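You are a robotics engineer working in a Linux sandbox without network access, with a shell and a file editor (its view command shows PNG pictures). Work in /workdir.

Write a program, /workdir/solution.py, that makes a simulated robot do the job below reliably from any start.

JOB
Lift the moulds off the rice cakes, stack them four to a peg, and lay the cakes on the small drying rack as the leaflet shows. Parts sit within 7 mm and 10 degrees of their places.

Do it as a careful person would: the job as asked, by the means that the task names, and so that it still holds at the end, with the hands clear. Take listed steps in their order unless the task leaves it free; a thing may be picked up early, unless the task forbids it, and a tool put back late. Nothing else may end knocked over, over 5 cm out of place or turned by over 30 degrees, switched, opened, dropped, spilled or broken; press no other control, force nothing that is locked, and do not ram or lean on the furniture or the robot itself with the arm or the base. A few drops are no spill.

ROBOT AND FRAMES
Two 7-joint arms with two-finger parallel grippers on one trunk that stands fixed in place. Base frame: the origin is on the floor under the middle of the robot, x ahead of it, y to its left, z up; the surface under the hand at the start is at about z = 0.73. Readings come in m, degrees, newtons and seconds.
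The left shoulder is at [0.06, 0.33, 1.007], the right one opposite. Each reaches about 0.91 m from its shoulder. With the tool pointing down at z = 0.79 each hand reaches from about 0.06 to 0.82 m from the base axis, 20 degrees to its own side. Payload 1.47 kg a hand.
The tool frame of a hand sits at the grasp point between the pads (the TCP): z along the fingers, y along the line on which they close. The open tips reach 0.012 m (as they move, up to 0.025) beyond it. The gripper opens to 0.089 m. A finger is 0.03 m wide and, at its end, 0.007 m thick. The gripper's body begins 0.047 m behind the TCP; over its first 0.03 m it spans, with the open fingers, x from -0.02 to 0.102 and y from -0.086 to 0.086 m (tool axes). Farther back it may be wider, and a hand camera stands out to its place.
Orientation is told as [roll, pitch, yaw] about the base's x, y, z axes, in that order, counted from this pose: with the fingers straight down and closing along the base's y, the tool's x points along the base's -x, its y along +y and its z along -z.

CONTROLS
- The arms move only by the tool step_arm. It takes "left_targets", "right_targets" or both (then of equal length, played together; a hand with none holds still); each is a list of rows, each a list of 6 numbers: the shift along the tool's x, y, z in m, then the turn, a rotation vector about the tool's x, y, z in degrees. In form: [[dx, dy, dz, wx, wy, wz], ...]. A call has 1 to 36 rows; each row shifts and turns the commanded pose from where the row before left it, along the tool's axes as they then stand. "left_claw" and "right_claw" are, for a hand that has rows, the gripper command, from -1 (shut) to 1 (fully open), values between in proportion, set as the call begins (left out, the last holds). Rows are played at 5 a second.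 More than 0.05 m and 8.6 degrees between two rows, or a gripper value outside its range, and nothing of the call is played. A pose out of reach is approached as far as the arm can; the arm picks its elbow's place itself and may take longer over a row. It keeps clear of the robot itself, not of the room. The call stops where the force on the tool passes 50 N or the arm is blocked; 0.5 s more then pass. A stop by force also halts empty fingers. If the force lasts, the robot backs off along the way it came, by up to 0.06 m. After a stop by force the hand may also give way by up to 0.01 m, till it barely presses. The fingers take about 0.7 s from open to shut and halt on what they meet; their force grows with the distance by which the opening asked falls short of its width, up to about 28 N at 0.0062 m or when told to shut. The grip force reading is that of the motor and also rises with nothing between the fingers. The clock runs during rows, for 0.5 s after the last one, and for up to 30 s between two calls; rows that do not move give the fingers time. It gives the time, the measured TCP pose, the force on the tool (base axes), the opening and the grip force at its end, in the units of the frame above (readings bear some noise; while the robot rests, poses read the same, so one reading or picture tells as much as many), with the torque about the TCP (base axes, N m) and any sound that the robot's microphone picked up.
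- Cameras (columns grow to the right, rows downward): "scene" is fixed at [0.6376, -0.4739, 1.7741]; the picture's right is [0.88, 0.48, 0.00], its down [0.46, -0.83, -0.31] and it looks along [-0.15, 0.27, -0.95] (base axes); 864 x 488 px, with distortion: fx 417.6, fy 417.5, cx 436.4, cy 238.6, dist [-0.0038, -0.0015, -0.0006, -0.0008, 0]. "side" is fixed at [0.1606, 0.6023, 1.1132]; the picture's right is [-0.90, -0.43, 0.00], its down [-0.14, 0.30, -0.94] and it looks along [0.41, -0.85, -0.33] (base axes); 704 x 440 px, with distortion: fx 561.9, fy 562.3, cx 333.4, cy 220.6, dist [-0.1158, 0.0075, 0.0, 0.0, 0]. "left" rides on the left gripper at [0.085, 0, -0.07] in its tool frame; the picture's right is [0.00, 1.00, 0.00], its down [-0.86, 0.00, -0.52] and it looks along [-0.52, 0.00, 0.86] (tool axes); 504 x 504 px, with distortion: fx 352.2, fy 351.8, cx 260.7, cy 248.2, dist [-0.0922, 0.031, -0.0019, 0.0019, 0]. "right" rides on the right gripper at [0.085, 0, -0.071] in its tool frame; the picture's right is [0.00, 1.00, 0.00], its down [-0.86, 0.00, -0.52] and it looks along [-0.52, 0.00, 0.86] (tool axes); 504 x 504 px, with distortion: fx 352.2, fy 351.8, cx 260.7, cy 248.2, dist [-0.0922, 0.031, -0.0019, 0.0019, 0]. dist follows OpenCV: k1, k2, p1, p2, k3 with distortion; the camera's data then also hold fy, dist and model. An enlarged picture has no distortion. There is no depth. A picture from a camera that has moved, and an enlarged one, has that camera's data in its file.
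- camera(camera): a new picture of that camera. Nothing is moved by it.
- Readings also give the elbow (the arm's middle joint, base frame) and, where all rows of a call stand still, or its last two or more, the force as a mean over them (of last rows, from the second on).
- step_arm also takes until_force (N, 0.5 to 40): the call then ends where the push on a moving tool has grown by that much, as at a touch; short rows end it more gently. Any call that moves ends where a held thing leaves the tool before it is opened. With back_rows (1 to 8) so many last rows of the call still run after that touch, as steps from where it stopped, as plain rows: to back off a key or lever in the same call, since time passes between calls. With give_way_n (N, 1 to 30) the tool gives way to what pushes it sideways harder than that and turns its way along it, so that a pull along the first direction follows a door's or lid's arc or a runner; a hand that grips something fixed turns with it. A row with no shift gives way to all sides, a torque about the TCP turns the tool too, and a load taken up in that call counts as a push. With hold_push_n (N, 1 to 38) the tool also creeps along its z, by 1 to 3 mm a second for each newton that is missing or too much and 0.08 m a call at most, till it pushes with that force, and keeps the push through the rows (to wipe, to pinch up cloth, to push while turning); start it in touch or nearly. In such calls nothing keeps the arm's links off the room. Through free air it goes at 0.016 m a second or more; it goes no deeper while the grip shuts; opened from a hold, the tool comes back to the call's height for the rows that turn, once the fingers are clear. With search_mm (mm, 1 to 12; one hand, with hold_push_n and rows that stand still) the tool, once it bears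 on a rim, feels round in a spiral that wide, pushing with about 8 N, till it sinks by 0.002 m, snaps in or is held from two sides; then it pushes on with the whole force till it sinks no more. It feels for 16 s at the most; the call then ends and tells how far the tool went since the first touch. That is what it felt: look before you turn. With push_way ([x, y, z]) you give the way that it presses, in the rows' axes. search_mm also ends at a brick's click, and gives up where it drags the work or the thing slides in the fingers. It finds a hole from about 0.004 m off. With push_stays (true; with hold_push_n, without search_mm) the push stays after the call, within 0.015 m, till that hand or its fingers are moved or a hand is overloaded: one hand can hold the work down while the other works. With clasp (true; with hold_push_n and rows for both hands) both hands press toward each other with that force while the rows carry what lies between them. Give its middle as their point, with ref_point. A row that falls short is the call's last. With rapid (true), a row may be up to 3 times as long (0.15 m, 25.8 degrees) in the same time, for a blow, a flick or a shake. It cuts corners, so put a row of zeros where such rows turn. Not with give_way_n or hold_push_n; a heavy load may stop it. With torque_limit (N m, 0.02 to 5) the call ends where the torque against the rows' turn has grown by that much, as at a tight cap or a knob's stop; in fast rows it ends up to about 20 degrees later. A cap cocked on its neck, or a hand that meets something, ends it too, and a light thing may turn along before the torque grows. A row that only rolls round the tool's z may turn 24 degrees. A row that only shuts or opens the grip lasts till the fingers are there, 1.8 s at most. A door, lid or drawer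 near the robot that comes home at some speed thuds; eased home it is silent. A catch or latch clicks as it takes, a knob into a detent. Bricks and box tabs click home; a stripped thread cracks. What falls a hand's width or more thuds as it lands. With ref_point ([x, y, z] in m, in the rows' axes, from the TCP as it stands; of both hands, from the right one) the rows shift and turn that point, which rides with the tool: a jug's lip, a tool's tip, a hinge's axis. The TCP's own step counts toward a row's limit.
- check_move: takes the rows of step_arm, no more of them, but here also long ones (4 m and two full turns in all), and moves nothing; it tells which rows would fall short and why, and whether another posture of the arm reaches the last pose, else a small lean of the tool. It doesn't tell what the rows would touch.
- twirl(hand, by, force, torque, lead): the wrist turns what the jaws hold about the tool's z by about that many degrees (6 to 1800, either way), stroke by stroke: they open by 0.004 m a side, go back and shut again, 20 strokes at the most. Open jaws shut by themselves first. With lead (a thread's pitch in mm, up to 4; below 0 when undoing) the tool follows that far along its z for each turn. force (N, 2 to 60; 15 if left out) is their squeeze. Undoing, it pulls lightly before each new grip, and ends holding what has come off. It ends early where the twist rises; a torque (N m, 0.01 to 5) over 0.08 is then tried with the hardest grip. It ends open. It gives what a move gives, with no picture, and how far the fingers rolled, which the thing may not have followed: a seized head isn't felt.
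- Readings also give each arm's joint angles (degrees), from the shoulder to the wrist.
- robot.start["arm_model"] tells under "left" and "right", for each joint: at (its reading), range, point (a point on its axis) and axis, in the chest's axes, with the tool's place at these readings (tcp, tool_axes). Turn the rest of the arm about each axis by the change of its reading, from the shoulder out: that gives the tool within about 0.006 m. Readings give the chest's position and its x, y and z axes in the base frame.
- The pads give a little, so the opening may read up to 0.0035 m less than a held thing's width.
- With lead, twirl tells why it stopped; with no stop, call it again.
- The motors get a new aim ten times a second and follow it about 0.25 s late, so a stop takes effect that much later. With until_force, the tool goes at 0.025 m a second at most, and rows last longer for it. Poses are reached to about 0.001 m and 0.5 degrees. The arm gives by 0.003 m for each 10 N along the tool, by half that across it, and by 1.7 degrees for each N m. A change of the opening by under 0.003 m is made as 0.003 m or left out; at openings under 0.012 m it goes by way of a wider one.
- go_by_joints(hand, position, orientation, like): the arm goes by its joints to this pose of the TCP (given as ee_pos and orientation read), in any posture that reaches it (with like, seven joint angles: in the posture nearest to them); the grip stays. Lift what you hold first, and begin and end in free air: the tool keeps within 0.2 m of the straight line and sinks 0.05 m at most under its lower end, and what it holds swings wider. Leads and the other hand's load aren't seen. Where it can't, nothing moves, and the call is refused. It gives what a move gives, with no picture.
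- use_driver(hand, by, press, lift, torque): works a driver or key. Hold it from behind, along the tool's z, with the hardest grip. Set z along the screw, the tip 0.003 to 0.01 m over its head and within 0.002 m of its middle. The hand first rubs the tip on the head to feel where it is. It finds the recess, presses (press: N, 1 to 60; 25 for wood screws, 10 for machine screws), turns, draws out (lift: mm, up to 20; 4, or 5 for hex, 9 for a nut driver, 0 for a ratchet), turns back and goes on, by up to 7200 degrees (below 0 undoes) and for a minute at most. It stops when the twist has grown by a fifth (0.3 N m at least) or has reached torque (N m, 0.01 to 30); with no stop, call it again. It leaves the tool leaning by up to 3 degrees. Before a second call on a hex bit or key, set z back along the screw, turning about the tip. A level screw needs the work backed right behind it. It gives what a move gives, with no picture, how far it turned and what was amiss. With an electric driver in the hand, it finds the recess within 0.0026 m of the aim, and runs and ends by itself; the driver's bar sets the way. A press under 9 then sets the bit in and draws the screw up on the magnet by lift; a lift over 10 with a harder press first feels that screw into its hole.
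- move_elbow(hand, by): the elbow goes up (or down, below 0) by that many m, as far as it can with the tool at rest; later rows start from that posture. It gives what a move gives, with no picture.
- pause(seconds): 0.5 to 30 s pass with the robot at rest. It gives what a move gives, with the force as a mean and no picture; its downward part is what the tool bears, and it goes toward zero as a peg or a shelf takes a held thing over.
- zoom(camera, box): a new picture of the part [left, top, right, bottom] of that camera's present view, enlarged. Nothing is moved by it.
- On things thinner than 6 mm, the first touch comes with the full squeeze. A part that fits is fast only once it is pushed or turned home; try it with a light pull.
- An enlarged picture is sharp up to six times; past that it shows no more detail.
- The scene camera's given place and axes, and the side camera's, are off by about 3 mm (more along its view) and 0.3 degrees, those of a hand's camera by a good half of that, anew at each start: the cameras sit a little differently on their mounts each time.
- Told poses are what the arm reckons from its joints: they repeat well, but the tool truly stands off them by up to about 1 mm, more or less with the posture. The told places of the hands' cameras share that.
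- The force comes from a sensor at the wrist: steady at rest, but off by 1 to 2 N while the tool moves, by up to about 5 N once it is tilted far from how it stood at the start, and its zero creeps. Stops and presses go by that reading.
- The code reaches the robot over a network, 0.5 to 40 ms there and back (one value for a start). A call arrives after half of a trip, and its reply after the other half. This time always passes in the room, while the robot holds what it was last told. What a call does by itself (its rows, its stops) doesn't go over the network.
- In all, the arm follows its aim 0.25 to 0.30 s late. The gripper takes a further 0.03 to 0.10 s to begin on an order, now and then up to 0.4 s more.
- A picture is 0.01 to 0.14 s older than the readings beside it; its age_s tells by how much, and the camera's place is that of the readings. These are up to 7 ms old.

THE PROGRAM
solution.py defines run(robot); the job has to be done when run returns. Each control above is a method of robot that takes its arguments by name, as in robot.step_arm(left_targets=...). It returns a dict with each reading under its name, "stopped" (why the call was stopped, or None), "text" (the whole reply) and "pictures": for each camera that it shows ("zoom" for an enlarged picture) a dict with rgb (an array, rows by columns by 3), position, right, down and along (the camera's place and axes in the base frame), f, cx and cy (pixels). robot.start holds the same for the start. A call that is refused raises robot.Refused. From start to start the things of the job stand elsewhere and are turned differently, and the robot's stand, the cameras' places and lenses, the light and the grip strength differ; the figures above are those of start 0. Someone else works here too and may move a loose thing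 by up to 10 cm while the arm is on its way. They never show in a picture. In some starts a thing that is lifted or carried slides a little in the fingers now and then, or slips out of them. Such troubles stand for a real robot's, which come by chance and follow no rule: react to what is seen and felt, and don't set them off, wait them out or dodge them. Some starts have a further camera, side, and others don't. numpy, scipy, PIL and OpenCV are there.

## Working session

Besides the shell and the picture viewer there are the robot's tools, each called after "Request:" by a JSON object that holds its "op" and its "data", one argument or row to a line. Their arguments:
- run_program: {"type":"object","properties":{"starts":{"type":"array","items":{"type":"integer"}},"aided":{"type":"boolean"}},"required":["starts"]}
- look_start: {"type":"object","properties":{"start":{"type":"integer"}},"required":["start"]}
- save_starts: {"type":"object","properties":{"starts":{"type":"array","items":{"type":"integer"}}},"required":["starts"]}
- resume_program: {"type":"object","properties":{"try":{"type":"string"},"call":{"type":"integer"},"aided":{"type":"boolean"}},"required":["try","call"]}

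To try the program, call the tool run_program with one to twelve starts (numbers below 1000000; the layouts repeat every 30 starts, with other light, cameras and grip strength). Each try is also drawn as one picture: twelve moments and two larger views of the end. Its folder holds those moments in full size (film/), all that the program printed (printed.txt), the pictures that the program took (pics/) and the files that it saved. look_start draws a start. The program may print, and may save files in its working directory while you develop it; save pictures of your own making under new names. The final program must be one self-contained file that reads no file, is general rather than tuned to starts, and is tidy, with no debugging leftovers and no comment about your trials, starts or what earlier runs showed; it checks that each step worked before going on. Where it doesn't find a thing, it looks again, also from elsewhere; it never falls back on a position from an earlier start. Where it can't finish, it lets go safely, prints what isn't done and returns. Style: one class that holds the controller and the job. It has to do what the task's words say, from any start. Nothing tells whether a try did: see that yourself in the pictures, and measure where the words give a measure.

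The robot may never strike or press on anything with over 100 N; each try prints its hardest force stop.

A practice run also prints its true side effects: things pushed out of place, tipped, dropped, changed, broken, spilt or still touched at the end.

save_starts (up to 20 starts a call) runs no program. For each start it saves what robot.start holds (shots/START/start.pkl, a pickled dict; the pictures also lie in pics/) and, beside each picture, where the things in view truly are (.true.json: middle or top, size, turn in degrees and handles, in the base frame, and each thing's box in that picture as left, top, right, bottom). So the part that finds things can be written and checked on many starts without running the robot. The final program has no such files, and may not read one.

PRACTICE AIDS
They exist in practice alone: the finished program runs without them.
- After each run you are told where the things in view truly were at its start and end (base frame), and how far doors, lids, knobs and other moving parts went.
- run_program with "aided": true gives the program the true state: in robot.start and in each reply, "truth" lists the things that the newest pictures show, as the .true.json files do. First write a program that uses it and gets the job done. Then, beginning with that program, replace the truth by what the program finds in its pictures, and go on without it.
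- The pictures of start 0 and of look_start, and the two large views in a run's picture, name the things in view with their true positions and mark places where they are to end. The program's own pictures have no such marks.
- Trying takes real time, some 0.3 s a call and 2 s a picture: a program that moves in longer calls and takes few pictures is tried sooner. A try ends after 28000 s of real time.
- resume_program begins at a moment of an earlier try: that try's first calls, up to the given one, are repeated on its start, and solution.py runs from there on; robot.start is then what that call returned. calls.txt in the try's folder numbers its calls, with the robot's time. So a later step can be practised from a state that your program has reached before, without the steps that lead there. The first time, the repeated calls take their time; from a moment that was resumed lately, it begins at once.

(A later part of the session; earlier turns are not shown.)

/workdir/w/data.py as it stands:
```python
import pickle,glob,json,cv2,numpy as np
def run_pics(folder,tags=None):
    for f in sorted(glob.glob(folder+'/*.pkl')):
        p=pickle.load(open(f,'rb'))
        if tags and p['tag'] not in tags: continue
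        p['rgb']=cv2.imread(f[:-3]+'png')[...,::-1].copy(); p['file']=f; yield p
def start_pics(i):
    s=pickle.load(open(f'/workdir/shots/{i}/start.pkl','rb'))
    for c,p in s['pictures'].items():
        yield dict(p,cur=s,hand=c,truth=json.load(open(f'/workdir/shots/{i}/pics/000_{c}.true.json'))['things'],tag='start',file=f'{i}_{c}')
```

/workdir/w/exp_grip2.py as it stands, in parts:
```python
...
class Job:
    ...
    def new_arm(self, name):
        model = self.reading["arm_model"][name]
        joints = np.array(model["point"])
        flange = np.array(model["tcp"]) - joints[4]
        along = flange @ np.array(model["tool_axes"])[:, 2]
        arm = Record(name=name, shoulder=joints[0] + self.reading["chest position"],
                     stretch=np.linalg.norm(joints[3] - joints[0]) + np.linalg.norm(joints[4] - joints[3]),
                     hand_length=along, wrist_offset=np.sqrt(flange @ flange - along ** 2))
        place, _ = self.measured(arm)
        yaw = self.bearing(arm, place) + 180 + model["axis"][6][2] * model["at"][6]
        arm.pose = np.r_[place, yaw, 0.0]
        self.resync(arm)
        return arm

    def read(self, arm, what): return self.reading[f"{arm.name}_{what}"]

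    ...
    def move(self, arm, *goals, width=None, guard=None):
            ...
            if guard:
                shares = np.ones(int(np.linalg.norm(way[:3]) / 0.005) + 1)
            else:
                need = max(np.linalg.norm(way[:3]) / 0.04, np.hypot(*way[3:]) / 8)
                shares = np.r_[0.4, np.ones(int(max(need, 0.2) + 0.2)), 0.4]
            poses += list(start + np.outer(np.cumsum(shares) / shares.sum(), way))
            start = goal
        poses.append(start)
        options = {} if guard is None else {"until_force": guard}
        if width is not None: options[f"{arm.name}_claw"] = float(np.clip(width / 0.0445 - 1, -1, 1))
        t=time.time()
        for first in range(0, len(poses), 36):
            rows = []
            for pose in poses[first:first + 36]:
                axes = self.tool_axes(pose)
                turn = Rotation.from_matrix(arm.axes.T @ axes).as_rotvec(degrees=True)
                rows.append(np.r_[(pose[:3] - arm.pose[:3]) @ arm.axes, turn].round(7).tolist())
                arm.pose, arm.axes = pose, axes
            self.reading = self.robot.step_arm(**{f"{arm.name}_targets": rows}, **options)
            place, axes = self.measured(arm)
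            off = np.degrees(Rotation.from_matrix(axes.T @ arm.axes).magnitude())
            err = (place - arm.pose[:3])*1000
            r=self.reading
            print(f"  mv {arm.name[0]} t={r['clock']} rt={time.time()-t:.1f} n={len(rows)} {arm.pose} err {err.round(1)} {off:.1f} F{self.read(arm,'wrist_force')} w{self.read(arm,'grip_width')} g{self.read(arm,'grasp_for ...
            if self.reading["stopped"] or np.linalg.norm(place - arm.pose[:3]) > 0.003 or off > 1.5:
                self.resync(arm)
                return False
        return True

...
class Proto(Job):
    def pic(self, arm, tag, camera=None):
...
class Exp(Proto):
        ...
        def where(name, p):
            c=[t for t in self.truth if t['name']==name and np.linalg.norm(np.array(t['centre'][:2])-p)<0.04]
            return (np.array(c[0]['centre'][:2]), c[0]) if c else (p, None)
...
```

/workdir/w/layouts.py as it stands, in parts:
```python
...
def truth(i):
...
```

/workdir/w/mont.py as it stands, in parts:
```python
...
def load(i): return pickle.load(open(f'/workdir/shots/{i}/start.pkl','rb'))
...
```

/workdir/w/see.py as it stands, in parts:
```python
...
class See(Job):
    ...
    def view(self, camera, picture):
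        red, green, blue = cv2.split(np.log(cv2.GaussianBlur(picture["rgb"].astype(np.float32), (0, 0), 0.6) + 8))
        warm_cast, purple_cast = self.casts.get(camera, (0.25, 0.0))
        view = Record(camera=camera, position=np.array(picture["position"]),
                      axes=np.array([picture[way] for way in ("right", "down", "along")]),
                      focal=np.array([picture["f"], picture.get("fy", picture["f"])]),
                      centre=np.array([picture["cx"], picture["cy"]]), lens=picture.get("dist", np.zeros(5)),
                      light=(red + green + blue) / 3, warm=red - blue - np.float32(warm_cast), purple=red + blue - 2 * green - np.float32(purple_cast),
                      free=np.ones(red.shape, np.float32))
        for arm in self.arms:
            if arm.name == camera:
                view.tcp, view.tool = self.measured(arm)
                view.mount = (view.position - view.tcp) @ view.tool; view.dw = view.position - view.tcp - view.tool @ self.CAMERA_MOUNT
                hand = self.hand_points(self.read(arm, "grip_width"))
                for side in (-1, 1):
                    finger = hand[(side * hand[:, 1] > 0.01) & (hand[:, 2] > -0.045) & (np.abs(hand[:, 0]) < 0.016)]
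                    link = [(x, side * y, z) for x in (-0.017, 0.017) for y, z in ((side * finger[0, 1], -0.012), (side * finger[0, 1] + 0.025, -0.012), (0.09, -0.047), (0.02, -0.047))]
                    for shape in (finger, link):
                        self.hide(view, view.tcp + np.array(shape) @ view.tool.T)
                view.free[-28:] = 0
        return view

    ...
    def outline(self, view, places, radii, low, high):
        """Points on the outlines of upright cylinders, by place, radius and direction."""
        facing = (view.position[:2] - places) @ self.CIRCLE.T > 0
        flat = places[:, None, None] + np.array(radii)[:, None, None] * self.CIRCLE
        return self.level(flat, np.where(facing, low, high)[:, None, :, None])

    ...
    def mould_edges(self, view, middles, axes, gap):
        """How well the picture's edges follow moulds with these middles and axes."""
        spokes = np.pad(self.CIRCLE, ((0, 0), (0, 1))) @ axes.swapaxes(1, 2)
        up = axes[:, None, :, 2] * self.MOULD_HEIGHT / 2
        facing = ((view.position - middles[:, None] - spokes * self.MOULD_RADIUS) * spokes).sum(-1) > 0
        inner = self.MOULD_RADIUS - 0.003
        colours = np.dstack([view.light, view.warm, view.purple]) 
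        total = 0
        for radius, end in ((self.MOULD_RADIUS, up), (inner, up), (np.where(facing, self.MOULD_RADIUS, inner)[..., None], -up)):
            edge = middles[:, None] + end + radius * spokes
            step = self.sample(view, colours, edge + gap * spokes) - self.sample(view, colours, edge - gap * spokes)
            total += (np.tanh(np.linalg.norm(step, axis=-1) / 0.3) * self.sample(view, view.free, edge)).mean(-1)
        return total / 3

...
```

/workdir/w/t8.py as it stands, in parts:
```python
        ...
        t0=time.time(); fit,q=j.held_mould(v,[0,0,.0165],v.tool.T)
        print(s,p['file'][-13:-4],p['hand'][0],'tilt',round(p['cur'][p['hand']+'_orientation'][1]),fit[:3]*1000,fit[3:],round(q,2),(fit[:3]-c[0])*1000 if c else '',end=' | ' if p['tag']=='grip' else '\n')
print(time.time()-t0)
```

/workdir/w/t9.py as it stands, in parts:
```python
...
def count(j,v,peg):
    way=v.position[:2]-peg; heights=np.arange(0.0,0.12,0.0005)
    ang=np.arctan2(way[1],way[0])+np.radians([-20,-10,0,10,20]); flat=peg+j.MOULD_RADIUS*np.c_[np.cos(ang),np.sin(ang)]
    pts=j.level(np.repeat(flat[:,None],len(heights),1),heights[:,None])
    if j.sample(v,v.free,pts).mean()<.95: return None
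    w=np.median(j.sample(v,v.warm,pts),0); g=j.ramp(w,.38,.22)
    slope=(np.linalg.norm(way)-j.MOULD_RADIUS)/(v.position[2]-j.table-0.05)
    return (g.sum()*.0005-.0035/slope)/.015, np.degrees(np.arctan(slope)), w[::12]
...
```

```bash
cd /workdir; cat > w/job.py <<'E'
"""Stack the ring moulds on the rack's pegs and lay the rice cakes on its mat.

Lengths are in metres and heights count from the table top. A frame is (x, y, angle in
radians) on the table. A pose is (x, y, z, yaw, tilt) of a tool, with angles in degrees.
"""

from types import SimpleNamespace as Record

import cv2
import numpy as np
from scipy.optimize import linear_sum_assignment
from scipy.spatial.transform import Rotation


class RiceCakeJob:
    """Finds the parts by camera and moves them one at a time, in the leaflet's order."""

    TABLE = 0.73
    WORK_MIDDLE, WORK_HALF = np.array([0.55, -0.17]), np.array([0.35, 0.65])
    TRAY_HALF, TRAY_CORNER, TRAY_FLOOR, TRAY_RIM = np.array([0.154, 0.111]), 0.035, 0.003, 0.028

    # The rack's frame has its origin in the middle and its y axis toward the pegs.
    RACK_HALF, RACK_TOP = np.array([0.155, 0.150]), 0.018
    MAT_MIDDLE, MAT_HALF, MAT_TOP = np.array([0.0, -0.034]), np.array([0.143, 0.104]), 0.014
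    PEGS, PEG_TOP = np.array([[-0.070, 0.110], [0.070, 0.110]]), 0.092

    # The leaflet: moulds in pairs, then the cakes row by row, beginning at the pegs.
    MOULDS_PER_PEG = 4
    ROWS = {"black": 0.0345, "pink": -0.0345, "white": -0.104}
    COLUMNS = (-0.1045, -0.035, 0.035, 0.1045)
    KINDS = ("mould", *ROWS)
    TOLERANCE = 0.0045

    # Jaw openings: wide to approach, tight as asked, held as reached, loose to let go.
    MOULD = Record(radius=0.02925, height=0.015, wide=0.071, tight=0.054, held=0.0585,
                   loose=0.066, tip_gap=0.0025, guard=6.0, tilt_cost=1.0)
    CAKE = Record(radius=0.025, height=0.018, wide=0.064, tight=0.043, held=0.043,
                  loose=0.056, tip_gap=0.0004, guard=3.0, tilt_cost=25.0)
    MOULD_WALL = 0.003

    FULL_OPENING, PALM, CAMERA = 0.089, 0.047, np.array([0.085, 0.0, -0.070])
    CARRY_HEIGHT, CLOSE_LOOK = 0.130, 0.026
    YAWS = np.arange(30.0, 331.0, 7.5)
    TILTS = np.array([0.0, 4.0, 8.0, 12.0, 16.0, -4.0, -8.0, -12.0, -16.0])
    MAX_TRANSFERS = 60

    CIRCLE = np.array([(np.cos(a), np.sin(a)) for a in np.radians(np.arange(0, 360, 6))])
    SCATTER = np.random.default_rng(0).normal(size=(1000, 5))

    def __init__(self, robot):
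        self.robot, self.reading = robot, robot.start
        self.arms = [self.new_arm(name) for name in ("left", "right")]
        self.active = self.held = self.rack = self.weave = None
        self.trays, self.borders, self.parts, self.casts = [], [], [], {}
        self.stacks = [0] * len(self.PEGS)
        self.slots = [Record(kind="mould", local=local, peg=peg, level=level,
                             base=self.RACK_TOP + level * self.MOULD.height)
                      for level in range(self.MOULDS_PER_PEG) for peg, local in enumerate(self.PEGS)]
        self.slots += [Record(kind=kind, local=np.array([x, y]), base=self.MAT_TOP)
                       for kind, y in self.ROWS.items() for x in self.COLUMNS]

    # ------------------------------------------------------------------ geometry

    @staticmethod
    def to_local(frame, points):
        cos, sin = np.cos(frame[2]), np.sin(frame[2])
        return (points[..., :2] - frame[:2]) @ np.array([[cos, -sin], [sin, cos]])

    @staticmethod
    def to_base(frame, points):
        cos, sin = np.cos(frame[2]), np.sin(frame[2])
        return points @ np.array([[cos, sin], [-sin, cos]]) + frame[:2]

    @staticmethod
    def outside(points, half, corner=0.0):
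        """Signed distance from a centred rectangle with rounded corners."""
        beyond = np.abs(points) - half + corner
        return np.linalg.norm(np.maximum(beyond, 0), axis=-1) + np.minimum(beyond.max(-1), 0) - corner

    @staticmethod
    def apart(first, second):
        return np.linalg.norm(first[..., :2] - second[..., :2], axis=-1)

    @staticmethod
    def grid(half, step):
        counts = np.round(np.asarray(half) / step).astype(int)
        return np.dstack(np.meshgrid(*(np.arange(-n, n + 1) * step for n in counts)))

    @staticmethod
    def ramp(values, zero, one):
        return np.clip((values - zero) / (one - zero), 0, 1)

    def at_height(self, places, height):
        return np.concatenate([places, np.zeros_like(places[..., :1]) + self.TABLE + height], -1)

    def shape(self, kind):
        return self.MOULD if kind == "mould" else self.CAKE

    def on_rack(self, place):
        return self.outside(self.to_local(self.rack, place), self.RACK_HALF) < 0

    def support(self, place):
        """Height of the surface at a place."""
        if self.on_rack(place):
            on_mat = self.outside(self.to_local(self.rack, place) - self.MAT_MIDDLE, self.MAT_HALF) < 0
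            return self.MAT_TOP if on_mat else self.RACK_TOP
        in_tray = any(self.outside(self.to_local(tray, place), self.TRAY_HALF) < 0 for tray in self.trays)
        return self.TRAY_FLOOR if in_tray else 0.0

    # ------------------------------------------------------------------ arm control

    def new_arm(self, name):
        model = self.reading["arm_model"][name]
        joints = np.array(model["point"])
        hand = np.array(model["tcp"]) - joints[4]
        length = hand @ np.array(model["tool_axes"])[:, 2]
        arm = Record(name=name, shoulder=joints[0] + self.reading["chest position"],
                     stretch=np.linalg.norm(joints[3] - joints[0]) + np.linalg.norm(joints[4] - joints[3]),
                     hand_length=length, wrist_offset=np.sqrt(hand @ hand - length ** 2))
        place, _ = self.measured(arm)
        # The yaw is kept unwrapped, so that a turn never runs into the last joint's stop.
        yaw = self.bearing(arm, place) + 180 + model["axis"][6][2] * model["at"][6]
        arm.pose = np.r_[place, yaw, 0.0]
        self.resync(arm)
        return arm

    def read(self, arm, what):
        return self.reading[f"{arm.name}_{what}"]

    def measured(self, arm):
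        turn = Rotation.from_euler("xyz", self.read(arm, "orientation"), degrees=True)
        return np.array(self.read(arm, "ee_pos")), turn.as_matrix() * [-1, 1, -1]

    def resync(self, arm):
        place, arm.axes = self.measured(arm)
        _, tilt, yaw = self.read(arm, "orientation")
        arm.pose = np.r_[place, yaw + 360 * round((arm.pose[3] - yaw) / 360), tilt]

    @staticmethod
    def bearing(arm, place):
        way = place[..., :2] - arm.shoulder[:2]
        return np.degrees(np.arctan2(way[..., 1], way[..., 0]))

    @staticmethod
    def tool_axes(yaw, tilt):
        angles = np.stack(np.broadcast_arrays(tilt, yaw), -1)
        turn = Rotation.from_euler("yz", angles.reshape(-1, 2), degrees=True)
        return turn.as_matrix().reshape(angles.shape[:-1] + (3, 3)) * [-1, 1, -1]

    def tool_poses(self, point, offset, yaw, tilt):
        """Poses that bring the given offset in the tool's frame to a point."""
        places = point - (self.tool_axes(yaw, tilt) @ offset[..., None])[..., 0]
        return np.stack(np.broadcast_arrays(*np.moveaxis(places, -1, 0), yaw, tilt), -1)

    def raised(self, poses, by=None):
        """The poses moved up by a distance, or else to the carrying height."""
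        poses = np.array(poses)
        poses[..., 2] = poses[..., 2] + by if by else np.maximum(poses[..., 2], self.TABLE + self.CARRY_HEIGHT)
        return poses

    def move(self, arm, *goals, opening=None, guard=None, step=0.04):
        """Go straight from goal to goal; tell whether the last one was reached."""
        poses, start = [], arm.pose
        for goal in goals:
            way = goal - start
            rows = max(np.linalg.norm(way[:3]) / step, np.hypot(*way[3:]) / 8)
            shares = np.r_[0.4, np.ones(int(rows + 0.2)), 0.4]
            poses += list(start + np.outer(np.cumsum(shares) / shares.sum(), way))
            start = goal
        poses.append(start)
        options = {"until_force": guard} if guard else {}
        if opening:
            options[f"{arm.name}_claw"] = 2 * opening / self.FULL_OPENING - 1
        for first in range(0, len(poses), 36):
            rows = []
            for pose in poses[first:first + 36]:
                axes = self.tool_axes(*pose[3:])
                turn = Rotation.from_matrix(arm.axes.T @ axes).as_rotvec(degrees=True)
                rows.append(np.r_[(pose[:3] - arm.pose[:3]) @ arm.axes, turn].round(7).tolist())
                arm.pose, arm.axes = pose, axes
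            self.reading = self.robot.step_arm(**{f"{arm.name}_targets": rows}, **options)
            place, axes = self.measured(arm)
            twist = np.degrees(Rotation.from_matrix(axes.T @ arm.axes).magnitude())
            if self.reading["stopped"] or np.linalg.norm(place - arm.pose[:3]) > 0.005 or twist > 2:
                self.resync(arm)
                return False
        return True

    def set_jaws(self, arm, opening):
        self.move(arm, arm.pose, opening=opening)
        self.reading = self.robot.pause(seconds=0.5)

    def rise(self, arm):
        """Leave straight upward, slowly at first."""
        if arm.pose[2] < self.TABLE + self.CLOSE_LOOK + 0.02:
            if not self.move(arm, self.raised(arm.pose, self.CLOSE_LOOK), step=0.008):
                return False
        return arm.pose[2] > self.TABLE + self.CARRY_HEIGHT - 0.005 or self.move(arm, self.raised(arm.pose))

    def raise_elbow(self, arm):
        try:
            self.reading = self.robot.move_elbow(hand=arm.name, by=0.4)
        except self.robot.Refused:
            return
        self.resync(arm)

    def travel(self, arm, goal, opening=None):
        """Go to a pose above everything on the table, with the other arm out of the way."""
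        if self.active not in (None, arm.name):
            self.park(next(other for other in self.arms if other is not arm))
        self.active = arm.name
        for _ in range(3):
            if self.rise(arm):
                if abs(self.read(arm, "joint angles")[2]) > 35 and not self.held:
                    self.raise_elbow(arm)
                if self.move(arm, goal, opening=opening):
                    return True
            if self.held and self.reading["stopped"]:
                return False
            self.raise_elbow(arm)
        return False

    def park(self, arm):
        left, right = self.trays
        place = np.array([0.45, left[1] + 0.35] if arm.name == "left" else [min(right[0] - 0.1, 0.42), right[1]])
        yaw = self.bearing(arm, place)
        self.active = None
        self.travel(arm, np.r_[self.at_height(place, 0.28), np.clip(arm.pose[3], yaw + 50, yaw + 310), 0])
        self.active = None

    # ------------------------------------------------------------------ room for the hand

    @staticmethod
    def tip(opening):
        """How far the fingertips reach beyond the tool's origin."""
        return 0.0255 - 2.97 * (opening - 0.0227) ** 2

    def finger_points(self, opening):
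        half, tip = opening / 2, self.tip(opening)
        pad = [(x, half + y, tip - z) for x in np.linspace(-0.015, 0.015, 5)
               for y in (0, 0.007) for z in (0, 0.012, 0.025, 0.04)]
        back = [(x, half + 0.0135, tip - z) for x in (-0.009, 0, 0.009) for z in (0.008, 0.02, 0.035)]
        return np.array(pad + back)

    def hand_points(self, opening):
        link = [(x, opening / 2 + 0.02 + 0.028 * share, self.tip(opening) - 0.045 - 0.033 * share)
                for x in (-0.012, 0.012) for share in np.linspace(0, 1, 4)]
        palm = [(x, y, -self.PALM) for x in (-0.02, 0.005, 0.03) for y in (0, 0.018, 0.036, 0.052)]
        camera = [(x, 0.016, z) for x, z in ((0.07, -0.078), (0.09, -0.065), (0.11, -0.09), (-0.055, -0.08))]
        wrist = [(x, y, -0.25) for x, y in ((-0.06, 0), (0, 0.06), (0.06, 0))]
        side = np.vstack([self.finger_points(opening), link, palm, camera, wrist])
        return np.vstack([side, side * [1, -1, 1]])

    def carried(self, poses, points):
        return poses[..., None, :3] + points @ self.tool_axes(poses[..., 3], poses[..., 4]).swapaxes(-1, -2)

    def clearance(self, poses, opening, place, ignored=None):
        """Least gap from the hand to the trays, the rack and the parts around a place."""
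        points = self.carried(poses, self.hand_points(opening))
        height = points[..., 2] - self.TABLE
        local = self.to_local(self.rack, points)
        frame = np.maximum(self.outside(local, self.RACK_HALF), -self.outside(local - self.MAT_MIDDLE, self.MAT_HALF))
        gaps = [np.maximum(height - self.RACK_TOP, frame) + np.inf * 0 if False else np.maximum(height - self.RACK_TOP, frame)]
        wall = 0.009 + 0.019 * self.ramp(height, self.TRAY_RIM, self.TRAY_FLOOR)
        for tray in self.trays:
            edge = self.outside(self.to_local(tray, points), self.TRAY_HALF, self.TRAY_CORNER)
            gaps.append(np.maximum(height - self.TRAY_RIM, np.maximum(edge, -edge - wall)))
        posts = [(peg, self.MOULD.radius, self.PEG_TOP) for peg in self.to_base(self.rack, self.PEGS)]
        posts += [(part.place, part.shape.radius, part.base + part.shape.height)
                  for part in self.parts if part is not ignored]
        for middle, radius, top in posts:
            if 0.012 < self.apart(middle, place) < 0.17:
                gaps.append(np.maximum(height - top, self.apart(points, middle) - radius))
        return np.min(gaps, axis=(0, -1))

    def headroom(self, poses):
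        """Least gap from the hand to the wall and to the leaflet, which leans behind the work."""
        points = self.carried(poses, self.hand_points(self.MOULD.wide))
        lean = 0.45 * (points[..., 2] - self.TABLE)
        aside, behind = [], []
        for frame, half in self.borders:
            ahead = np.array([np.cos(frame[2]), -np.sin(frame[2])])
            axis = np.argmax(np.abs(ahead))
            local = self.to_local(frame, points)
            aside.append(np.abs(local[..., 1 - axis]) - half[1 - axis])
            behind.append(half[axis] + lean - local[..., axis] * np.sign(ahead[axis]))
        leaflet = np.take_along_axis(np.array(behind), np.argmin(aside, 0)[None], 0)[0]
        wall = points[..., 1] - self.trays[1][1] + self.TRAY_HALF[1] + 0.04
        return np.minimum(leaflet, wall).min(-1)

    def strain(self, arm, poses):
        """Cost of poses near the ends of the arm's range or the edges of the room."""
        high = self.raised(poses)
        down = self.tool_axes(high[..., 3], high[..., 4])[..., 2]
        wrist = high[..., :3] - arm.hand_length * down - arm.shoulder
        along = (wrist * down).sum(-1)
        across = np.linalg.norm(wrist - along[..., None] * down, axis=-1) - arm.wrist_offset
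        slack = arm.stretch - np.hypot(along, across)
        turn = np.abs(poses[..., 3] - self.bearing(arm, poses) - 180)
        cost = (5 * self.ramp(slack, 0.04, 0.005) ** 2 + 3 * self.ramp(turn, 120, 150) ** 2
                + 5 * self.ramp(np.linalg.norm(wrist[..., :2], axis=-1), 0.3, 0.15) ** 2
                + 5 * np.maximum(1 - self.headroom(poses) / 0.02, 0) ** 2)
        return np.where(slack > 0.005, cost, np.inf)

    # ------------------------------------------------------------------ planning

    def grip_offsets(self, shape, tilts):
        """A part's middle in the tool's frame, with the fingertips just above its support."""
        lean, tip = np.radians(tilts), self.tip(shape.held)
        below = shape.tip_gap + tip * np.cos(lean) + 0.015 * np.abs(np.sin(lean)) - shape.height / 2
        way = np.stack([-(tip - 0.006) * np.sin(lean), 0 * lean, -below], -1)
        return (way[..., None, :] @ self.tool_axes(0, tilts))[..., 0, :]

    def stances(self, arm, spot, shape, opening, tilts, offsets, ignored=None):
        """Poses that hold a part at a spot, by tilt and yaw, with their costs."""
        middle = self.at_height(spot.place, spot.base + shape.height / 2)
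        poses = self.tool_poses(middle, offsets[:, None], self.bearing(arm, middle) + self.YAWS, tilts[:, None])
        cost = self.strain(arm, poses) + (shape.tilt_cost * (tilts / 16) ** 2)[:, None]
        if np.isfinite(cost).any():
            room = self.clearance(poses, opening, spot.place, ignored)
            cost += np.where(room > 0, 20 * self.ramp(room, 0.007, 0) ** 2, np.inf)
        return poses, cost

    def spot(self, slot):
        return Record(place=self.to_base(self.rack, slot.local), base=slot.base)

    def occupant(self, slot):
        place = self.spot(slot).place
        return next((part for part in self.parts
                     if part.kind == slot.kind and self.apart(part.place, place) < self.TOLERANCE), None)

    def open_slots(self, kind):
        return [slot for slot in self.slots if slot.kind == kind
                and (slot.level >= self.stacks[slot.peg] if kind == "mould" else not self.occupant(slot))]

    def loose_parts(self, kind):
        placed = [self.occupant(slot) for slot in self.slots if slot.kind == kind != "mould"]
        return [part for part in self.parts if part.kind == kind and not any(part is other for other in placed)]

    def missing(self):
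        return [kind for kind in self.KINDS if len(self.loose_parts(kind)) < len(self.open_slots(kind))]

    def in_the_way(self, place, shape, ignored=None):
        return [part for part in self.parts if part is not ignored
                and self.apart(part.place, place) < part.shape.radius + shape.radius]

    def route(self, arm, part, picks, slot, puts):
        """The cheapest pair of stances with the same tilt."""
        (pick_poses, pick_cost), (put_poses, put_cost) = picks, puts
        pick_cost = pick_cost + np.abs(pick_poses[..., 3] - arm.pose[3]) / 120 + (arm.name != self.active)
        cost = pick_cost[:, :, None] + put_cost[:, None]
        cost += np.abs(pick_poses[:, :, None, 3] - put_poses[:, None, :, 3]) / 60
        tilt, yaw, _ = best = np.unravel_index(cost.argmin(), cost.shape)
        return Record(arm=arm, part=part, slot=slot, pose=pick_poses[tilt, yaw], cost=cost[best])

    def plan(self, kind):
        """Pair the loose parts of a kind with its open slots; return the transfer to do first."""
        shape, slots = self.shape(kind), self.open_slots(kind)
        parts = [part for part in self.loose_parts(kind) if not any(
            other.kind == "mould" for other in self.in_the_way(part.place, shape, part) if kind != "mould")]
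        if not (parts and slots):
            return None
        offsets = self.grip_offsets(shape, self.TILTS)
        routes = np.empty((len(self.arms), len(parts), len(slots)), object)
        for arm, table in zip(self.arms, routes):
            puts = [self.stances(arm, self.spot(slot), shape, shape.loose, self.TILTS, offsets) for slot in slots]
            for part, row in zip(parts, table):
                picks = self.stances(arm, part, shape, shape.wide, self.TILTS, offsets)
                row[:] = [self.route(arm, part, picks, slot, put) for slot, put in zip(slots, puts)]
        cost = np.minimum(np.vectorize(lambda route: route.cost)(routes), 1000)
        pairs = [routes[cost[:, i, j].argmin(), i, j] for i, j in zip(*linear_sum_assignment(cost.min(0)))]
        pairs = [route for route in pairs if np.isfinite(route.cost)]
        return min(pairs, key=lambda route: (route.slot.base, route.cost), default=None)

    # ------------------------------------------------------------------ pictures

    def view(self, camera, picture):
        """A picture as brightness and two colour differences that are zero on the table."""
        red, green, blue = cv2.split(np.log(self.blur(picture["rgb"].astype(np.float32), 0.6) + 8))
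        warm, purple = self.casts.get(camera, (0.18, -0.12))
        return Record(camera=camera, position=np.array(picture["position"]),
                      axes=np.array([picture[way] for way in ("right", "down", "along")]),
                      focal=np.array([picture["f"], picture.get("fy", picture["f"])]),
                      centre=np.array([picture["cx"], picture["cy"]]), lens=picture.get("dist", np.zeros(5)),
                      light=(red + green + blue) / 3, warm=red - blue - warm,
                      purple=red + blue - 2 * green - purple, free=np.ones_like(red))

    def look(self, arm):
        """A view from a hand's camera, without the pixels that show the hand."""
        reply = self.robot.camera(camera=arm.name)
        self.reading = {**self.reading, **reply}
        view = self.view(arm.name, reply["pictures"][arm.name])
        view.tcp, view.tool = self.measured(arm)
        half = self.read(arm, "grip_width") / 2
        link = [(x, y, z) for x in (-0.017, 0.017)
                for y, z in ((half, -0.012), (half + 0.025, -0.012), (0.09, -self.PALM), (0.02, -self.PALM))]
        for points in (self.finger_points(2 * half), np.array(link)):
            for side in (-1, 1):
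                self.hide(view, view.tcp + points * [1, side, 1] @ view.tool.T)
        view.free[-28:] = 0
        return view

    def look_over(self, place, height, tilt=24.0, aside=0.0, turn=0.0, arms=None):
        """Look with a hand's camera from a height over a place, or from so far aside of it."""
        choices = []
        for arm in [self.held.arm] if self.held else arms or self.arms:
            yaws = self.bearing(arm, place) + self.YAWS
            inward = (arm.shoulder[:2] - place) / self.apart(arm.shoulder, place)
            for short in (0.0, 0.04, 0.08):
                eyes = place + aside * self.tool_axes(yaws, 0)[:, :2, 0] + short * inward
                poses = self.tool_poses(self.at_height(eyes, height), self.CAMERA, yaws, tilt)
                cost = self.strain(arm, poses) + np.abs(np.abs(yaws - arm.pose[3]) - turn) / 60
                cost += 150 * short + 2 * (arm.name != self.active)
                choices.append((cost.min(), arm, poses[cost.argmin()]))
        cost, arm, pose = min(choices, key=lambda choice: choice[0])
        if cost > 40:
            return None
        self.travel(arm, pose, None if self.held else self.FULL_OPENING)
        view = self.look(arm)
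        self.hide_held(view)
        return view

    @staticmethod
    def project(view, points):
        seen = (points - view.position) @ view.axes.T
        flat = np.clip(seen[..., :2] / np.maximum(seen[..., 2:], 1e-3), -1.3, 1.3)
        spread = (flat ** 2).sum(-1, keepdims=True)
        k1, k2, p1, p2 = view.lens[:4]
        skew = np.array([p2, p1])
        bent = flat * (1 + k1 * spread + k2 * spread ** 2 + 2 * (flat @ skew)[..., None]) + skew * spread
        return view.centre + view.focal * bent

    def sample(self, view, image, points):
        pixels = self.project(view, points).astype(np.float32)
        values = cv2.remap(image, pixels.reshape(-1, *pixels.shape[-2:]), None, cv2.INTER_LINEAR)
        return values.reshape(pixels.shape[:-1] + image.shape[2:])

    def hide(self, view, points):
        hull = cv2.convexHull(self.project(view, points).astype(np.int32))
        cv2.fillConvexPoly(view.free, hull, 0)
        cv2.polylines(view.free, [hull], True, 0, 7)

    def hide_post(self, view, place, radius, low, high):
        self.hide(view, np.vstack([self.at_height(place + radius * self.CIRCLE, height) for height in (low, high)]))

    def hide_held(self, view):
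        if self.held:
            place, low = self.held_place(view)
            self.hide_post(view, place, self.held.shape.radius + 0.003, low, low + self.held.shape.height)

    def held_place(self, view):
        middle = view.tcp + view.tool @ self.held.offset
        return middle[:2], middle[2] - self.TABLE - self.held.shape.height / 2

    @staticmethod
    def blur(image, sigma):
        return cv2.GaussianBlur(image, (0, 0), sigma)

    def best_fit(self, score, guess, spread, rounds=5):
        """Maximise a score by ever narrower samples around the best values so far."""
        guess, spread = np.array(guess, float), np.array(spread, float)
        for _ in range(rounds):
            tries = guess + spread * self.SCATTER[:30 * len(guess) ** 2, :len(guess)]
            best = tries[np.argsort(score(tries))[-10:]]
            guess, spread = best.mean(0), best.std(0) + 0.25 * spread
        return guess

    def match(self, image, pattern, frame, turns, step):
        """Find a centred pattern in a plan centred on a frame; return its frame and correlation."""
        size = np.array(pattern.shape[::-1])
        best = None
        for turn in turns:
            turned = cv2.warpAffine(pattern, cv2.getRotationMatrix2D((size - 1) / 2, -turn, 1), size)
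            _, peak, _, corner = cv2.minMaxLoc(cv2.matchTemplate(image, turned, cv2.TM_CCORR))
            if best is None or peak > best[0]:
                best = peak, np.array(corner), turn, turned
        peak, corner, turn, turned = best
        under = image[corner[1]:corner[1] + size[1], corner[0]:corner[0] + size[0]]
        energy = (under[turned != 0] ** 2).sum() * (turned[under != 0] ** 2).sum()
        shift = (corner + (size - image.shape[::-1]) / 2) * step
        return np.r_[self.to_base(frame, shift), frame[2] + np.radians(turn)], peak / np.sqrt(energy + 1e-6)

    # ------------------------------------------------------------------ trays and rack

    def locate(self, view, tint, model, height, frame, reach, turns, step):
        """Find the frame at which the edges of a model fit those of a tint."""
        pattern = model(self.grid((0.23, 0.23), step)).astype(np.float32)
        pattern -= self.blur(pattern, 0.008 / step)
        points = self.at_height(self.to_base(frame, self.grid(reach + np.full(2, 0.23), step)), height)
        seen = self.sample(view, view.free, points)
        plan = self.sample(view, tint, points)
        plan = (plan - self.blur(plan * seen, 0.008 / step) / (self.blur(seen, 0.008 / step) + 1e-3)) * seen
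        return self.match(plan, np.where(np.abs(pattern) > 0.01, pattern, 0), frame, turns, step)

    def locate_tray(self, view, place, reach, step):
        def model(cells):
            return self.outside(cells, self.TRAY_HALF, self.TRAY_CORNER) < 0

        turquoise = self.ramp(view.purple + view.warm, -0.3, -0.8)
        tray, fit = self.locate(view, turquoise, model, self.TRAY_RIM, np.r_[place, 0], reach,
                                np.arange(-90, 90, 1.5), step)
        return tray if fit > 0.3 else None

    def locate_rack(self, view, place, reach):
        def model(cells):
            mat = self.outside(cells - self.MAT_MIDDLE, self.MAT_HALF) < 0
            return (self.outside(cells, self.RACK_HALF) < 0) - 0.4 * mat

        wood = self.ramp(view.warm, 0.0, 0.45)
        rack, _ = self.locate(view, wood, model, self.RACK_TOP, np.r_[place, 0], reach, np.arange(0, 360, 2), 0.004)
        return self.locate(view, wood, model, self.RACK_TOP, rack, 0.008, np.arange(-2, 2.1, 0.25), 0.001)

    def balance_colours(self, view, tray):
        """Take the table around a tray as this camera's neutral colour."""
        cells = self.grid(self.TRAY_HALF + 0.04, 0.004)
        band = np.abs(self.outside(cells, self.TRAY_HALF, self.TRAY_CORNER) - 0.025) < 0.01
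        points = self.at_height(self.to_base(tray, cells), 0)
        band &= self.sample(view, view.free, points) > 0.99
        shifts = [float(np.median(self.sample(view, image, points)[band])) for image in (view.warm, view.purple)]
        view.warm, view.purple = view.warm - shifts[0], view.purple - shifts[1]
        self.casts[view.camera] = np.add(self.casts.get(view.camera, (0.18, -0.12)), shifts).tolist()

    def find_layout(self, view):
        """Roughly find both trays and the rack in a fixed camera's view."""
        trays = []
        for _ in range(2):
            tray = self.locate_tray(view, self.WORK_MIDDLE, self.WORK_HALF, 0.005)
            if tray is None:
                return False
            self.balance_colours(view, tray)
            self.hide_post(view, tray[:2], 0.14, 0, self.TRAY_RIM)
            trays.append(tray)
        self.trays = sorted(trays, key=lambda tray: -tray[1])
        self.rack, fit = self.locate_rack(view, np.mean(trays, 0)[:2], 0.2)
        self.borders = [(self.rack, self.RACK_HALF)] + [(tray, self.TRAY_HALF) for tray in self.trays]
        return fit > 0.15

    def set_rack(self, rack):
        for part in self.parts:
            if self.on_rack(part.place):
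                part.place = self.to_base(rack, self.to_local(self.rack, part.place))
        self.rack = rack

    def mat_frame(self):
        return np.r_[self.to_base(self.rack, self.MAT_MIDDLE), self.rack[2]]

    def weave_in(self, view, margin):
        """A plan of the mat's weave with even contrast; zero where no mat shows."""
        cells = self.grid(self.MAT_HALF + margin, 0.001)
        points = self.at_height(self.to_base(self.mat_frame(), cells), self.MAT_TOP)
        light, warm, purple, free = (self.sample(view, image, points)
                                     for image in (view.light, view.warm, view.purple, view.free))
        mat = (self.blur(warm, 2) > 0.15) & (np.abs(purple) < 0.15) & (free > 0.99)
        seen = cv2.morphologyEx(mat.astype(np.float32), cv2.MORPH_OPEN, np.ones((5, 5)))
        detail = (light - self.blur(light * seen, 3) / (self.blur(seen, 3) + 1e-3)) * seen
        return detail / np.sqrt(self.blur(detail ** 2, 6) / (self.blur(seen, 6) + 1e-3) + 1e-3), cells

    def track_rack(self, view):
        """Refine the rack's frame by its weave; tell whether it still stands where it stood."""
        mat, fit = self.match(self.weave_in(view, 0.12)[0], self.weave, self.mat_frame(),
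                              np.arange(-2, 2.1, 0.5), 0.001)
        if fit < 0.3 or self.apart(mat, self.mat_frame()) > 0.01:
            return False
        self.set_rack(np.r_[self.to_base(mat, -self.MAT_MIDDLE), mat[2]])
        return True

    def survey_rack(self, turn=0.0):
        """Find the rack by its outline from straight above, and the parts on and around it."""
        for _ in range(4):
            view = self.look_over(self.rack[:2], 0.40, turn=turn)
            if view is None:
                break
            rack, fit = self.locate_rack(view, self.rack[:2], 0.13)
            shift, turn = self.apart(rack, self.rack), 0.0 if fit > 0.35 else 120.0
            if fit > 0.35:
                self.set_rack(rack)
                if shift < 0.03:
                    if self.weave is None:
                        weave, cells = self.weave_in(view, 0.01)
                        self.weave = weave * (self.outside(cells, self.MAT_HALF) < -0.004)
                    self.update_parts(view)
                    return True
        return False

    def survey_tray(self, index, turn=0.0):
        for _ in range(3):
            view = self.look_over(self.trays[index][:2], 0.31, turn=turn, arms=[self.arms[index]])
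            tray = view and self.locate_tray(view, self.trays[index][:2], 0.11, 0.002)
            if tray is not None:
                self.trays[index] = tray
                self.balance_colours(view, tray)
                self.update_parts(view)
                return True
            turn = 120.0
        return False

    def count_moulds(self, peg):
        """Count the moulds on a peg by the height of the grey band they make, seen from aside."""
        for turn in (0.0, 90.0, 150.0):
            view = self.look_over(self.to_base(self.rack, self.PEGS[peg]), 0.205, 0.0, 0.14, turn)
            if view is None:
                return
            if not self.track_rack(view) and turn != 90.0:
                if turn == 0.0:
                    self.survey_rack()
                    continue
            place = self.to_base(self.rack, self.PEGS[peg])
            way = view.position[:2] - place
            front = place + self.MOULD.radius * self.CIRCLE[np.argsort(self.CIRCLE @ way)[-7:]]
            step = 0.0005
            heights = np.arange(self.RACK_TOP - 0.008, self.PEG_TOP + 0.012, step)[:, None]
            points = self.at_height(front[:, None] + 0 * heights, heights)
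            grey = self.ramp(np.median(self.sample(view, view.warm, points), 0), 0.38, 0.22).sum() * step
            slope = (np.linalg.norm(way) - self.MOULD.radius) / (view.position[2] - self.TABLE - 0.05)
            count = (grey - self.MOULD_WALL / slope) / self.MOULD.height
            self.stacks[peg] = max(round(count), 0)
            self.update_parts(view)
            if count < 0.3 or abs(count - round(count)) < 0.35:
                return count

    # ------------------------------------------------------------------ parts

    def tints(self, view):
        neutral = self.ramp(np.abs(view.purple), 0.25, 0.12)
        return {"dyed": self.ramp(view.purple, 0.08, 0.25),
                "white": neutral * self.ramp(view.warm, 0.3, 0.05) * self.ramp(view.warm, -0.6, -0.2) + view.light,
                "mould": neutral * self.ramp(view.warm, 0.02, -0.08) * self.ramp(view.warm, -0.65, -0.45)}

    def outline(self, view, places, radii, low, high):
        """Points on the outlines of upright cylinders, by place, radius and direction."""
        facing = (view.position[:2] - places) @ self.CIRCLE.T > 0
        flat = places[:, None, None] + radii[:, None, None] * self.CIRCLE
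        return self.at_height(flat, np.where(facing, low, high)[:, None, :, None])

    def outline_steps(self, view, tint, shape, places, base):
        """How much a tint falls off across a part's outline, and where that outline shows."""
        top = base + shape.height
        if shape is self.MOULD:
            gaps = np.array([0.001, 0.002])
            inner = self.outline(view, places, shape.radius - gaps, top, top)
            outer = self.outline(view, places, shape.radius + gaps, base, top)
        else:
            gaps = np.array([0.001, 0.003, 0.005])
            inner, outer = (self.outline(view, places, shape.radius - 0.001 + side * gaps, base + 0.001, top - 0.0035)
                            for side in (-1, 1))
        seen = self.sample(view, view.free, np.hstack([inner, outer])).min(1) > 0.99
        return self.sample(view, tint, inner).mean(1) - self.sample(view, tint, outer).mean(1), seen

    def cake_kind(self, view, place, base):
        top = self.at_height(place + np.array([0.005, 0.010, 0.015])[:, None, None] * self.CIRCLE,
                             base + self.CAKE.height)
        seen = self.sample(view, view.free, top) > 0.99
        if seen.mean() < 0.3:
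            return None
        warm, purple = (np.median(self.sample(view, image, top)[seen]) for image in (view.warm, view.purple))
        if purple > 0.13:
            return "black" if purple - warm > 0.33 else "pink"
        return "white" if purple > -0.15 and -0.25 < warm < 0.2 else None

    def sight_radius(self, view):
        return 1.1 * (view.position[2] - self.TABLE)

    def blobs(self, view, tint, radii):
        """Places where a tint is stronger between the first two radii than between the last two."""
        step = 0.002
        places = view.position[:2] + self.grid(np.full(2, self.sight_radius(view) + 0.04), step)
        points = self.at_height(places, 0.02)
        seen = self.sample(view, view.free, points)
        values = self.sample(view, tint, points) * seen
        distance = np.linalg.norm(self.grid((0.04, 0.04), step), axis=-1)
        means, usable = [], self.apart(places, view.position) < self.sight_radius(view)
        for inner, outer in zip(radii, radii[1:]):
            band = ((distance >= inner) & (distance < outer)).astype(np.float32)
            share = cv2.filter2D(seen, -1, band / band.sum())
            means.append(cv2.filter2D(values, -1, band / band.sum()) / (share + 1e-3))
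            usable &= share > 0.5
        score = (means[0] - means[1]) * usable
        return places[(score > 0.15) & (score == cv2.dilate(score, np.ones((17, 17))))]

    def fit_part(self, view, name, tint, guess):
        shape, base = self.shape(name), self.support(guess)

        def score(places):
            steps, seen = self.outline_steps(view, tint, shape, places, base)
            return (np.clip(steps, -0.3, 1) * seen).sum(-1) / (seen.sum(-1) + 5)

        kind = "mould" if name == "mould" else self.cake_kind(view, guess, base)
        if kind is None or (kind == "white") != (name == "white"):
            return None
        place = self.best_fit(score, guess, (0.003, 0.003), 4)
        steps, seen = self.outline_steps(view, tint, shape, place[None], base)
        if seen.mean() < 0.6:
            return None
        weak, mean = np.percentile(steps[seen], 25), steps[seen].mean()
        if not (mean > 0.4 if name == "dyed" else weak > 0.27):
            return None
        doubt = (view.position[2] - self.TABLE + self.apart(place, view.position)) / seen.mean() ** 2
        return Record(kind=kind, shape=shape, place=place, base=base, doubt=doubt)

    def parts_in(self, view):
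        found = []
        for name, tint in self.tints(view).items():
            radii = (0.0255, 0.0305, 0.037) if name == "mould" else (0.012, 0.025, 0.035)
            for guess in self.blobs(view, tint, radii):
                part = self.fit_part(view, name, tint, guess)
                if part and not self.twin(part, found):
                    found.append(part)
        return found

    def twin(self, part, others):
        return next((other for other in others
                     if other.kind == part.kind and self.apart(other.place, part.place) < 0.02), None)

    def in_plain_sight(self, view, part):
        points = self.outline(view, part.place[None], np.array([0.012, 0.031]), part.base, part.base + 0.015)
        return (self.apart(part.place, view.position) < self.sight_radius(view) - 0.02
                and self.sample(view, view.free, points).mean() > 0.8)

    def update_parts(self, view):
        """Take in the parts that a view shows, and forget those that it shows to be gone."""
        for peg in self.to_base(self.rack, self.PEGS):
            self.hide_post(view, peg, self.MOULD.radius + 0.002, self.RACK_TOP, self.PEG_TOP)
        found = self.parts_in(view)
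        self.parts = [part for part in self.parts if self.twin(part, found) or not self.in_plain_sight(view, part)]
        for new in found:
            old = self.twin(new, self.parts)
            if old is None:
                self.parts.append(new)
            elif new.doubt < 1.15 * old.doubt or self.apart(new.place, old.place) > 0.008:
                vars(old).update(vars(new))

    def mould_edges(self, view, middles, axes, gap):
        """How well the picture's edges follow moulds with these middles and axes."""
        spokes = np.pad(self.CIRCLE, ((0, 0), (0, 1))) @ axes.swapaxes(1, 2)
        up = axes[:, None, :, 2] * self.MOULD.height / 2
        outer, inner = self.MOULD.radius, self.MOULD.radius - self.MOULD_WALL
        facing = ((view.position - middles[:, None] - outer * spokes) * spokes).sum(-1, keepdims=True) > 0
        colours = np.dstack([view.light, view.warm, view.purple])
        scores = []
        for radius, end in ((outer, up), (inner, up), (np.where(facing, outer, inner), -up)):
            edge = middles[:, None] + end + radius * spokes
            step = self.sample(view, colours, edge + gap * spokes) - self.sample(view, colours, edge - gap * spokes)
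            scores.append(np.tanh(np.linalg.norm(step, axis=-1) / 0.3) * self.sample(view, view.free, edge))
        return np.mean(scores, axis=(0, 2))

    def measure_held_mould(self, view):
        """Find where the mould sits between the fingers, and the tool's tilt that levels it."""
        def score(tries, gap):
            axes = view.tool @ self.tool_axes(0, tries[:, 3]).swapaxes(1, 2)
            return self.mould_edges(view, view.tcp + tries[:, :3] @ view.tool.T, axes, gap)

        fits = []
        for spread in ((0.002, 0.001, 0.002, 4), (0.005, 0.001, 0.005, 15)):
            rough = self.best_fit(lambda tries: score(tries, 0.001), np.r_[self.held.offset, self.held.tilt], spread)
            fits.append(self.best_fit(lambda tries: score(tries, 0.0004), rough, (0.0007, 0.0005, 0.0007, 2), 4))
        best = fits[score(np.array(fits), 0.0004).argmax()]
        self.held.offset, self.held.tilt = best[:3], best[3]

    def still_held(self, view):
        """Tell by the grip's force, and for a soft cake by its colour and grain too."""
        force = self.read(self.held.arm, "grasp_force")
        if self.held.kind == "mould":
            return force > 3 and self.read(self.held.arm, "grip_width") > self.MOULD.tight + 0.0015
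        place, base = self.held_place(view)
        top = self.at_height(place + self.grid((0.013, 0.013), 0.001), base + self.CAKE.height)
        grain = np.median(self.sample(view, np.abs(view.light - self.blur(view.light, 5)), top))
        return force > 1.0 or (grain > 0.025 and self.cake_kind(view, place, base) == self.held.kind)

    # ------------------------------------------------------------------ moving a part

    def pick(self, route):
        """Come down on a part in stages, looking at each, and take it."""
        arm, part, pose = route.arm, route.part, route.pose
        offset = self.grip_offsets(part.shape, pose[4])
        self.travel(arm, self.raised(pose), part.shape.wide)
        for lift, step in ((self.CLOSE_LOOK, 0.012), (1e-6, 0.004)):
            view = self.look(arm)
            if self.on_rack(part.place) and not self.track_rack(view) and lift == self.CLOSE_LOOK:
                self.survey_rack()
                return False
            if lift == self.CLOSE_LOOK:
                part.doubt = np.inf
            self.update_parts(view)
            pose = self.tool_poses(self.at_height(part.place, part.base + part.shape.height / 2), offset, *pose[3:])
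            if not (any(other is part for other in self.loose_parts(part.kind))
                    and self.apart(pose, arm.pose) < 0.015
                    and self.clearance(pose, part.shape.wide, part.place) > -0.001):
                return False
            goals = [np.r_[pose[:2], arm.pose[2], pose[3:]], self.raised(pose, lift)]
            if not self.move(arm, *goals, guard=self.CAKE.guard if lift < 0.001 else None, step=step):
                if arm.pose[2] > pose[2] + lift + 0.003:
                    return False
        self.set_jaws(arm, part.shape.tight)
        self.parts = [other for other in self.parts if other is not part]
        self.held = Record(arm=arm, kind=part.kind, shape=part.shape, offset=offset, tilt=pose[4])
        return True

    def put_pose(self, spot):
        """The best pose that holds the carried part level at a spot, if there is one."""
        held = self.held
        if abs(held.tilt) > 25 or (spot.base < self.RACK_TOP and self.in_the_way(spot.place, held.shape)):
            return None
        poses, cost = self.stances(held.arm, spot, held.shape, held.shape.loose,
                                   np.array([held.tilt]), held.offset[None])
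        cost = cost[0] + np.abs(poses[0, :, 3] - held.arm.pose[3]) / 60
        return poses[0, cost.argmin()] if np.isfinite(cost.min()) else None

    def held_pose(self, spot, yaw):
        middle = self.at_height(spot.place, spot.base + self.held.shape.height / 2)
        return self.tool_poses(middle, self.held.offset, yaw, self.held.tilt)

    def check_load(self):
        """Look at the carried part; return the view past it, or None if it has slipped out."""
        view = self.look(self.held.arm)
        if not self.still_held(view):
            self.held = None
            return None
        if self.held.kind == "mould":
            self.measure_held_mould(view)
        self.hide_held(view)
        return view

    def lower(self, pose):
        """Lower the carried part by feel; let go if it has arrived."""
        arm, shape = self.held.arm, self.held.shape
        self.move(arm, np.r_[pose[:2], arm.pose[2], pose[3:]], pose, guard=shape.guard, step=0.004)
        if arm.pose[2] > pose[2] + 0.007:
            return False
        self.set_jaws(arm, shape.loose)
        self.held = None
        self.rise(arm)
        return True

    def deliver(self, slot):
        """Bring the carried part to its slot, following the rack if it has been moved."""
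        arm, wary = self.held.arm, True
        for _ in range(8):
            pose = self.put_pose(self.spot(slot))
            if pose is None:
                return False
            arrived = self.travel(arm, self.raised(pose))
            view = self.check_load()
            if view is None:
                return False
            if not arrived:
                continue
            if not self.track_rack(view) and wary:
                before = self.rack
                self.survey_rack()
                wary = self.apart(before, self.rack) > 0.01
                continue
            self.update_parts(view)
            pose = self.held_pose(self.spot(slot), pose[3])
            if self.put_pose(self.spot(slot)) is None or abs(pose[4] - arm.pose[4]) > 4:
                continue
            if slot.kind == "mould":
                pose[2] = max(pose[2] - 0.001, self.TABLE + self.PEG_TOP - self.PALM + 0.0015)
            else:
                self.move(arm, self.raised(pose, self.CLOSE_LOOK), step=0.012)
                view = self.check_load()
                if view is None:
                    return False
                if not self.track_rack(view) and wary:
                    wary = False
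                    continue
            if self.lower(pose):
                return True
        return False

    def spare_spots(self):
        """Free spots in the trays, those in easy reach of both arms first."""
        cells = self.grid((0.08, 0.04), 0.02).reshape(-1, 2)
        places = [place for tray in self.trays for place in self.to_base(tray, cells)
                  if not self.in_the_way(place, Record(radius=0.045))]
        places.sort(key=lambda place: max(self.apart(place, arm.shoulder) for arm in self.arms))
        return [Record(place=place, base=self.TRAY_FLOOR) for place in places]

    def set_aside(self):
        """Put the carried part down in a tray."""
        arm = self.held.arm
        self.held.tilt = np.clip(self.held.tilt, -16, 16)
        for _ in range(4):
            spot, pose = next(((spot, pose) for spot in self.spare_spots()
                               if (pose := self.put_pose(spot)) is not None), (None, None))
            if spot is None:
                return
            arrived = self.travel(arm, self.raised(pose))
            view = self.check_load()
            if view is None:
                return
            self.held.tilt = pose[4]
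            self.update_parts(view)
            if arrived and not self.in_the_way(spot.place, self.held.shape) and self.lower(pose):
                self.update_parts(self.look(arm))
                return

    def transfer(self, route):
        """Move one part and see where it has ended."""
        if not self.pick(route):
            return
        if route.slot and self.deliver(route.slot):
            if route.slot.kind == "mould":
                self.count_moulds(route.slot.peg)
            else:
                view = self.look(route.arm)
                if self.track_rack(view):
                    self.update_parts(view)
                else:
                    self.survey_rack()
        elif self.held:
            self.set_aside()

    # ------------------------------------------------------------------ the job

    def search(self):
        """Look around, farther and farther, until every part is accounted for."""
        arm = next((arm for arm in self.arms if arm.name == self.active), self.arms[1])
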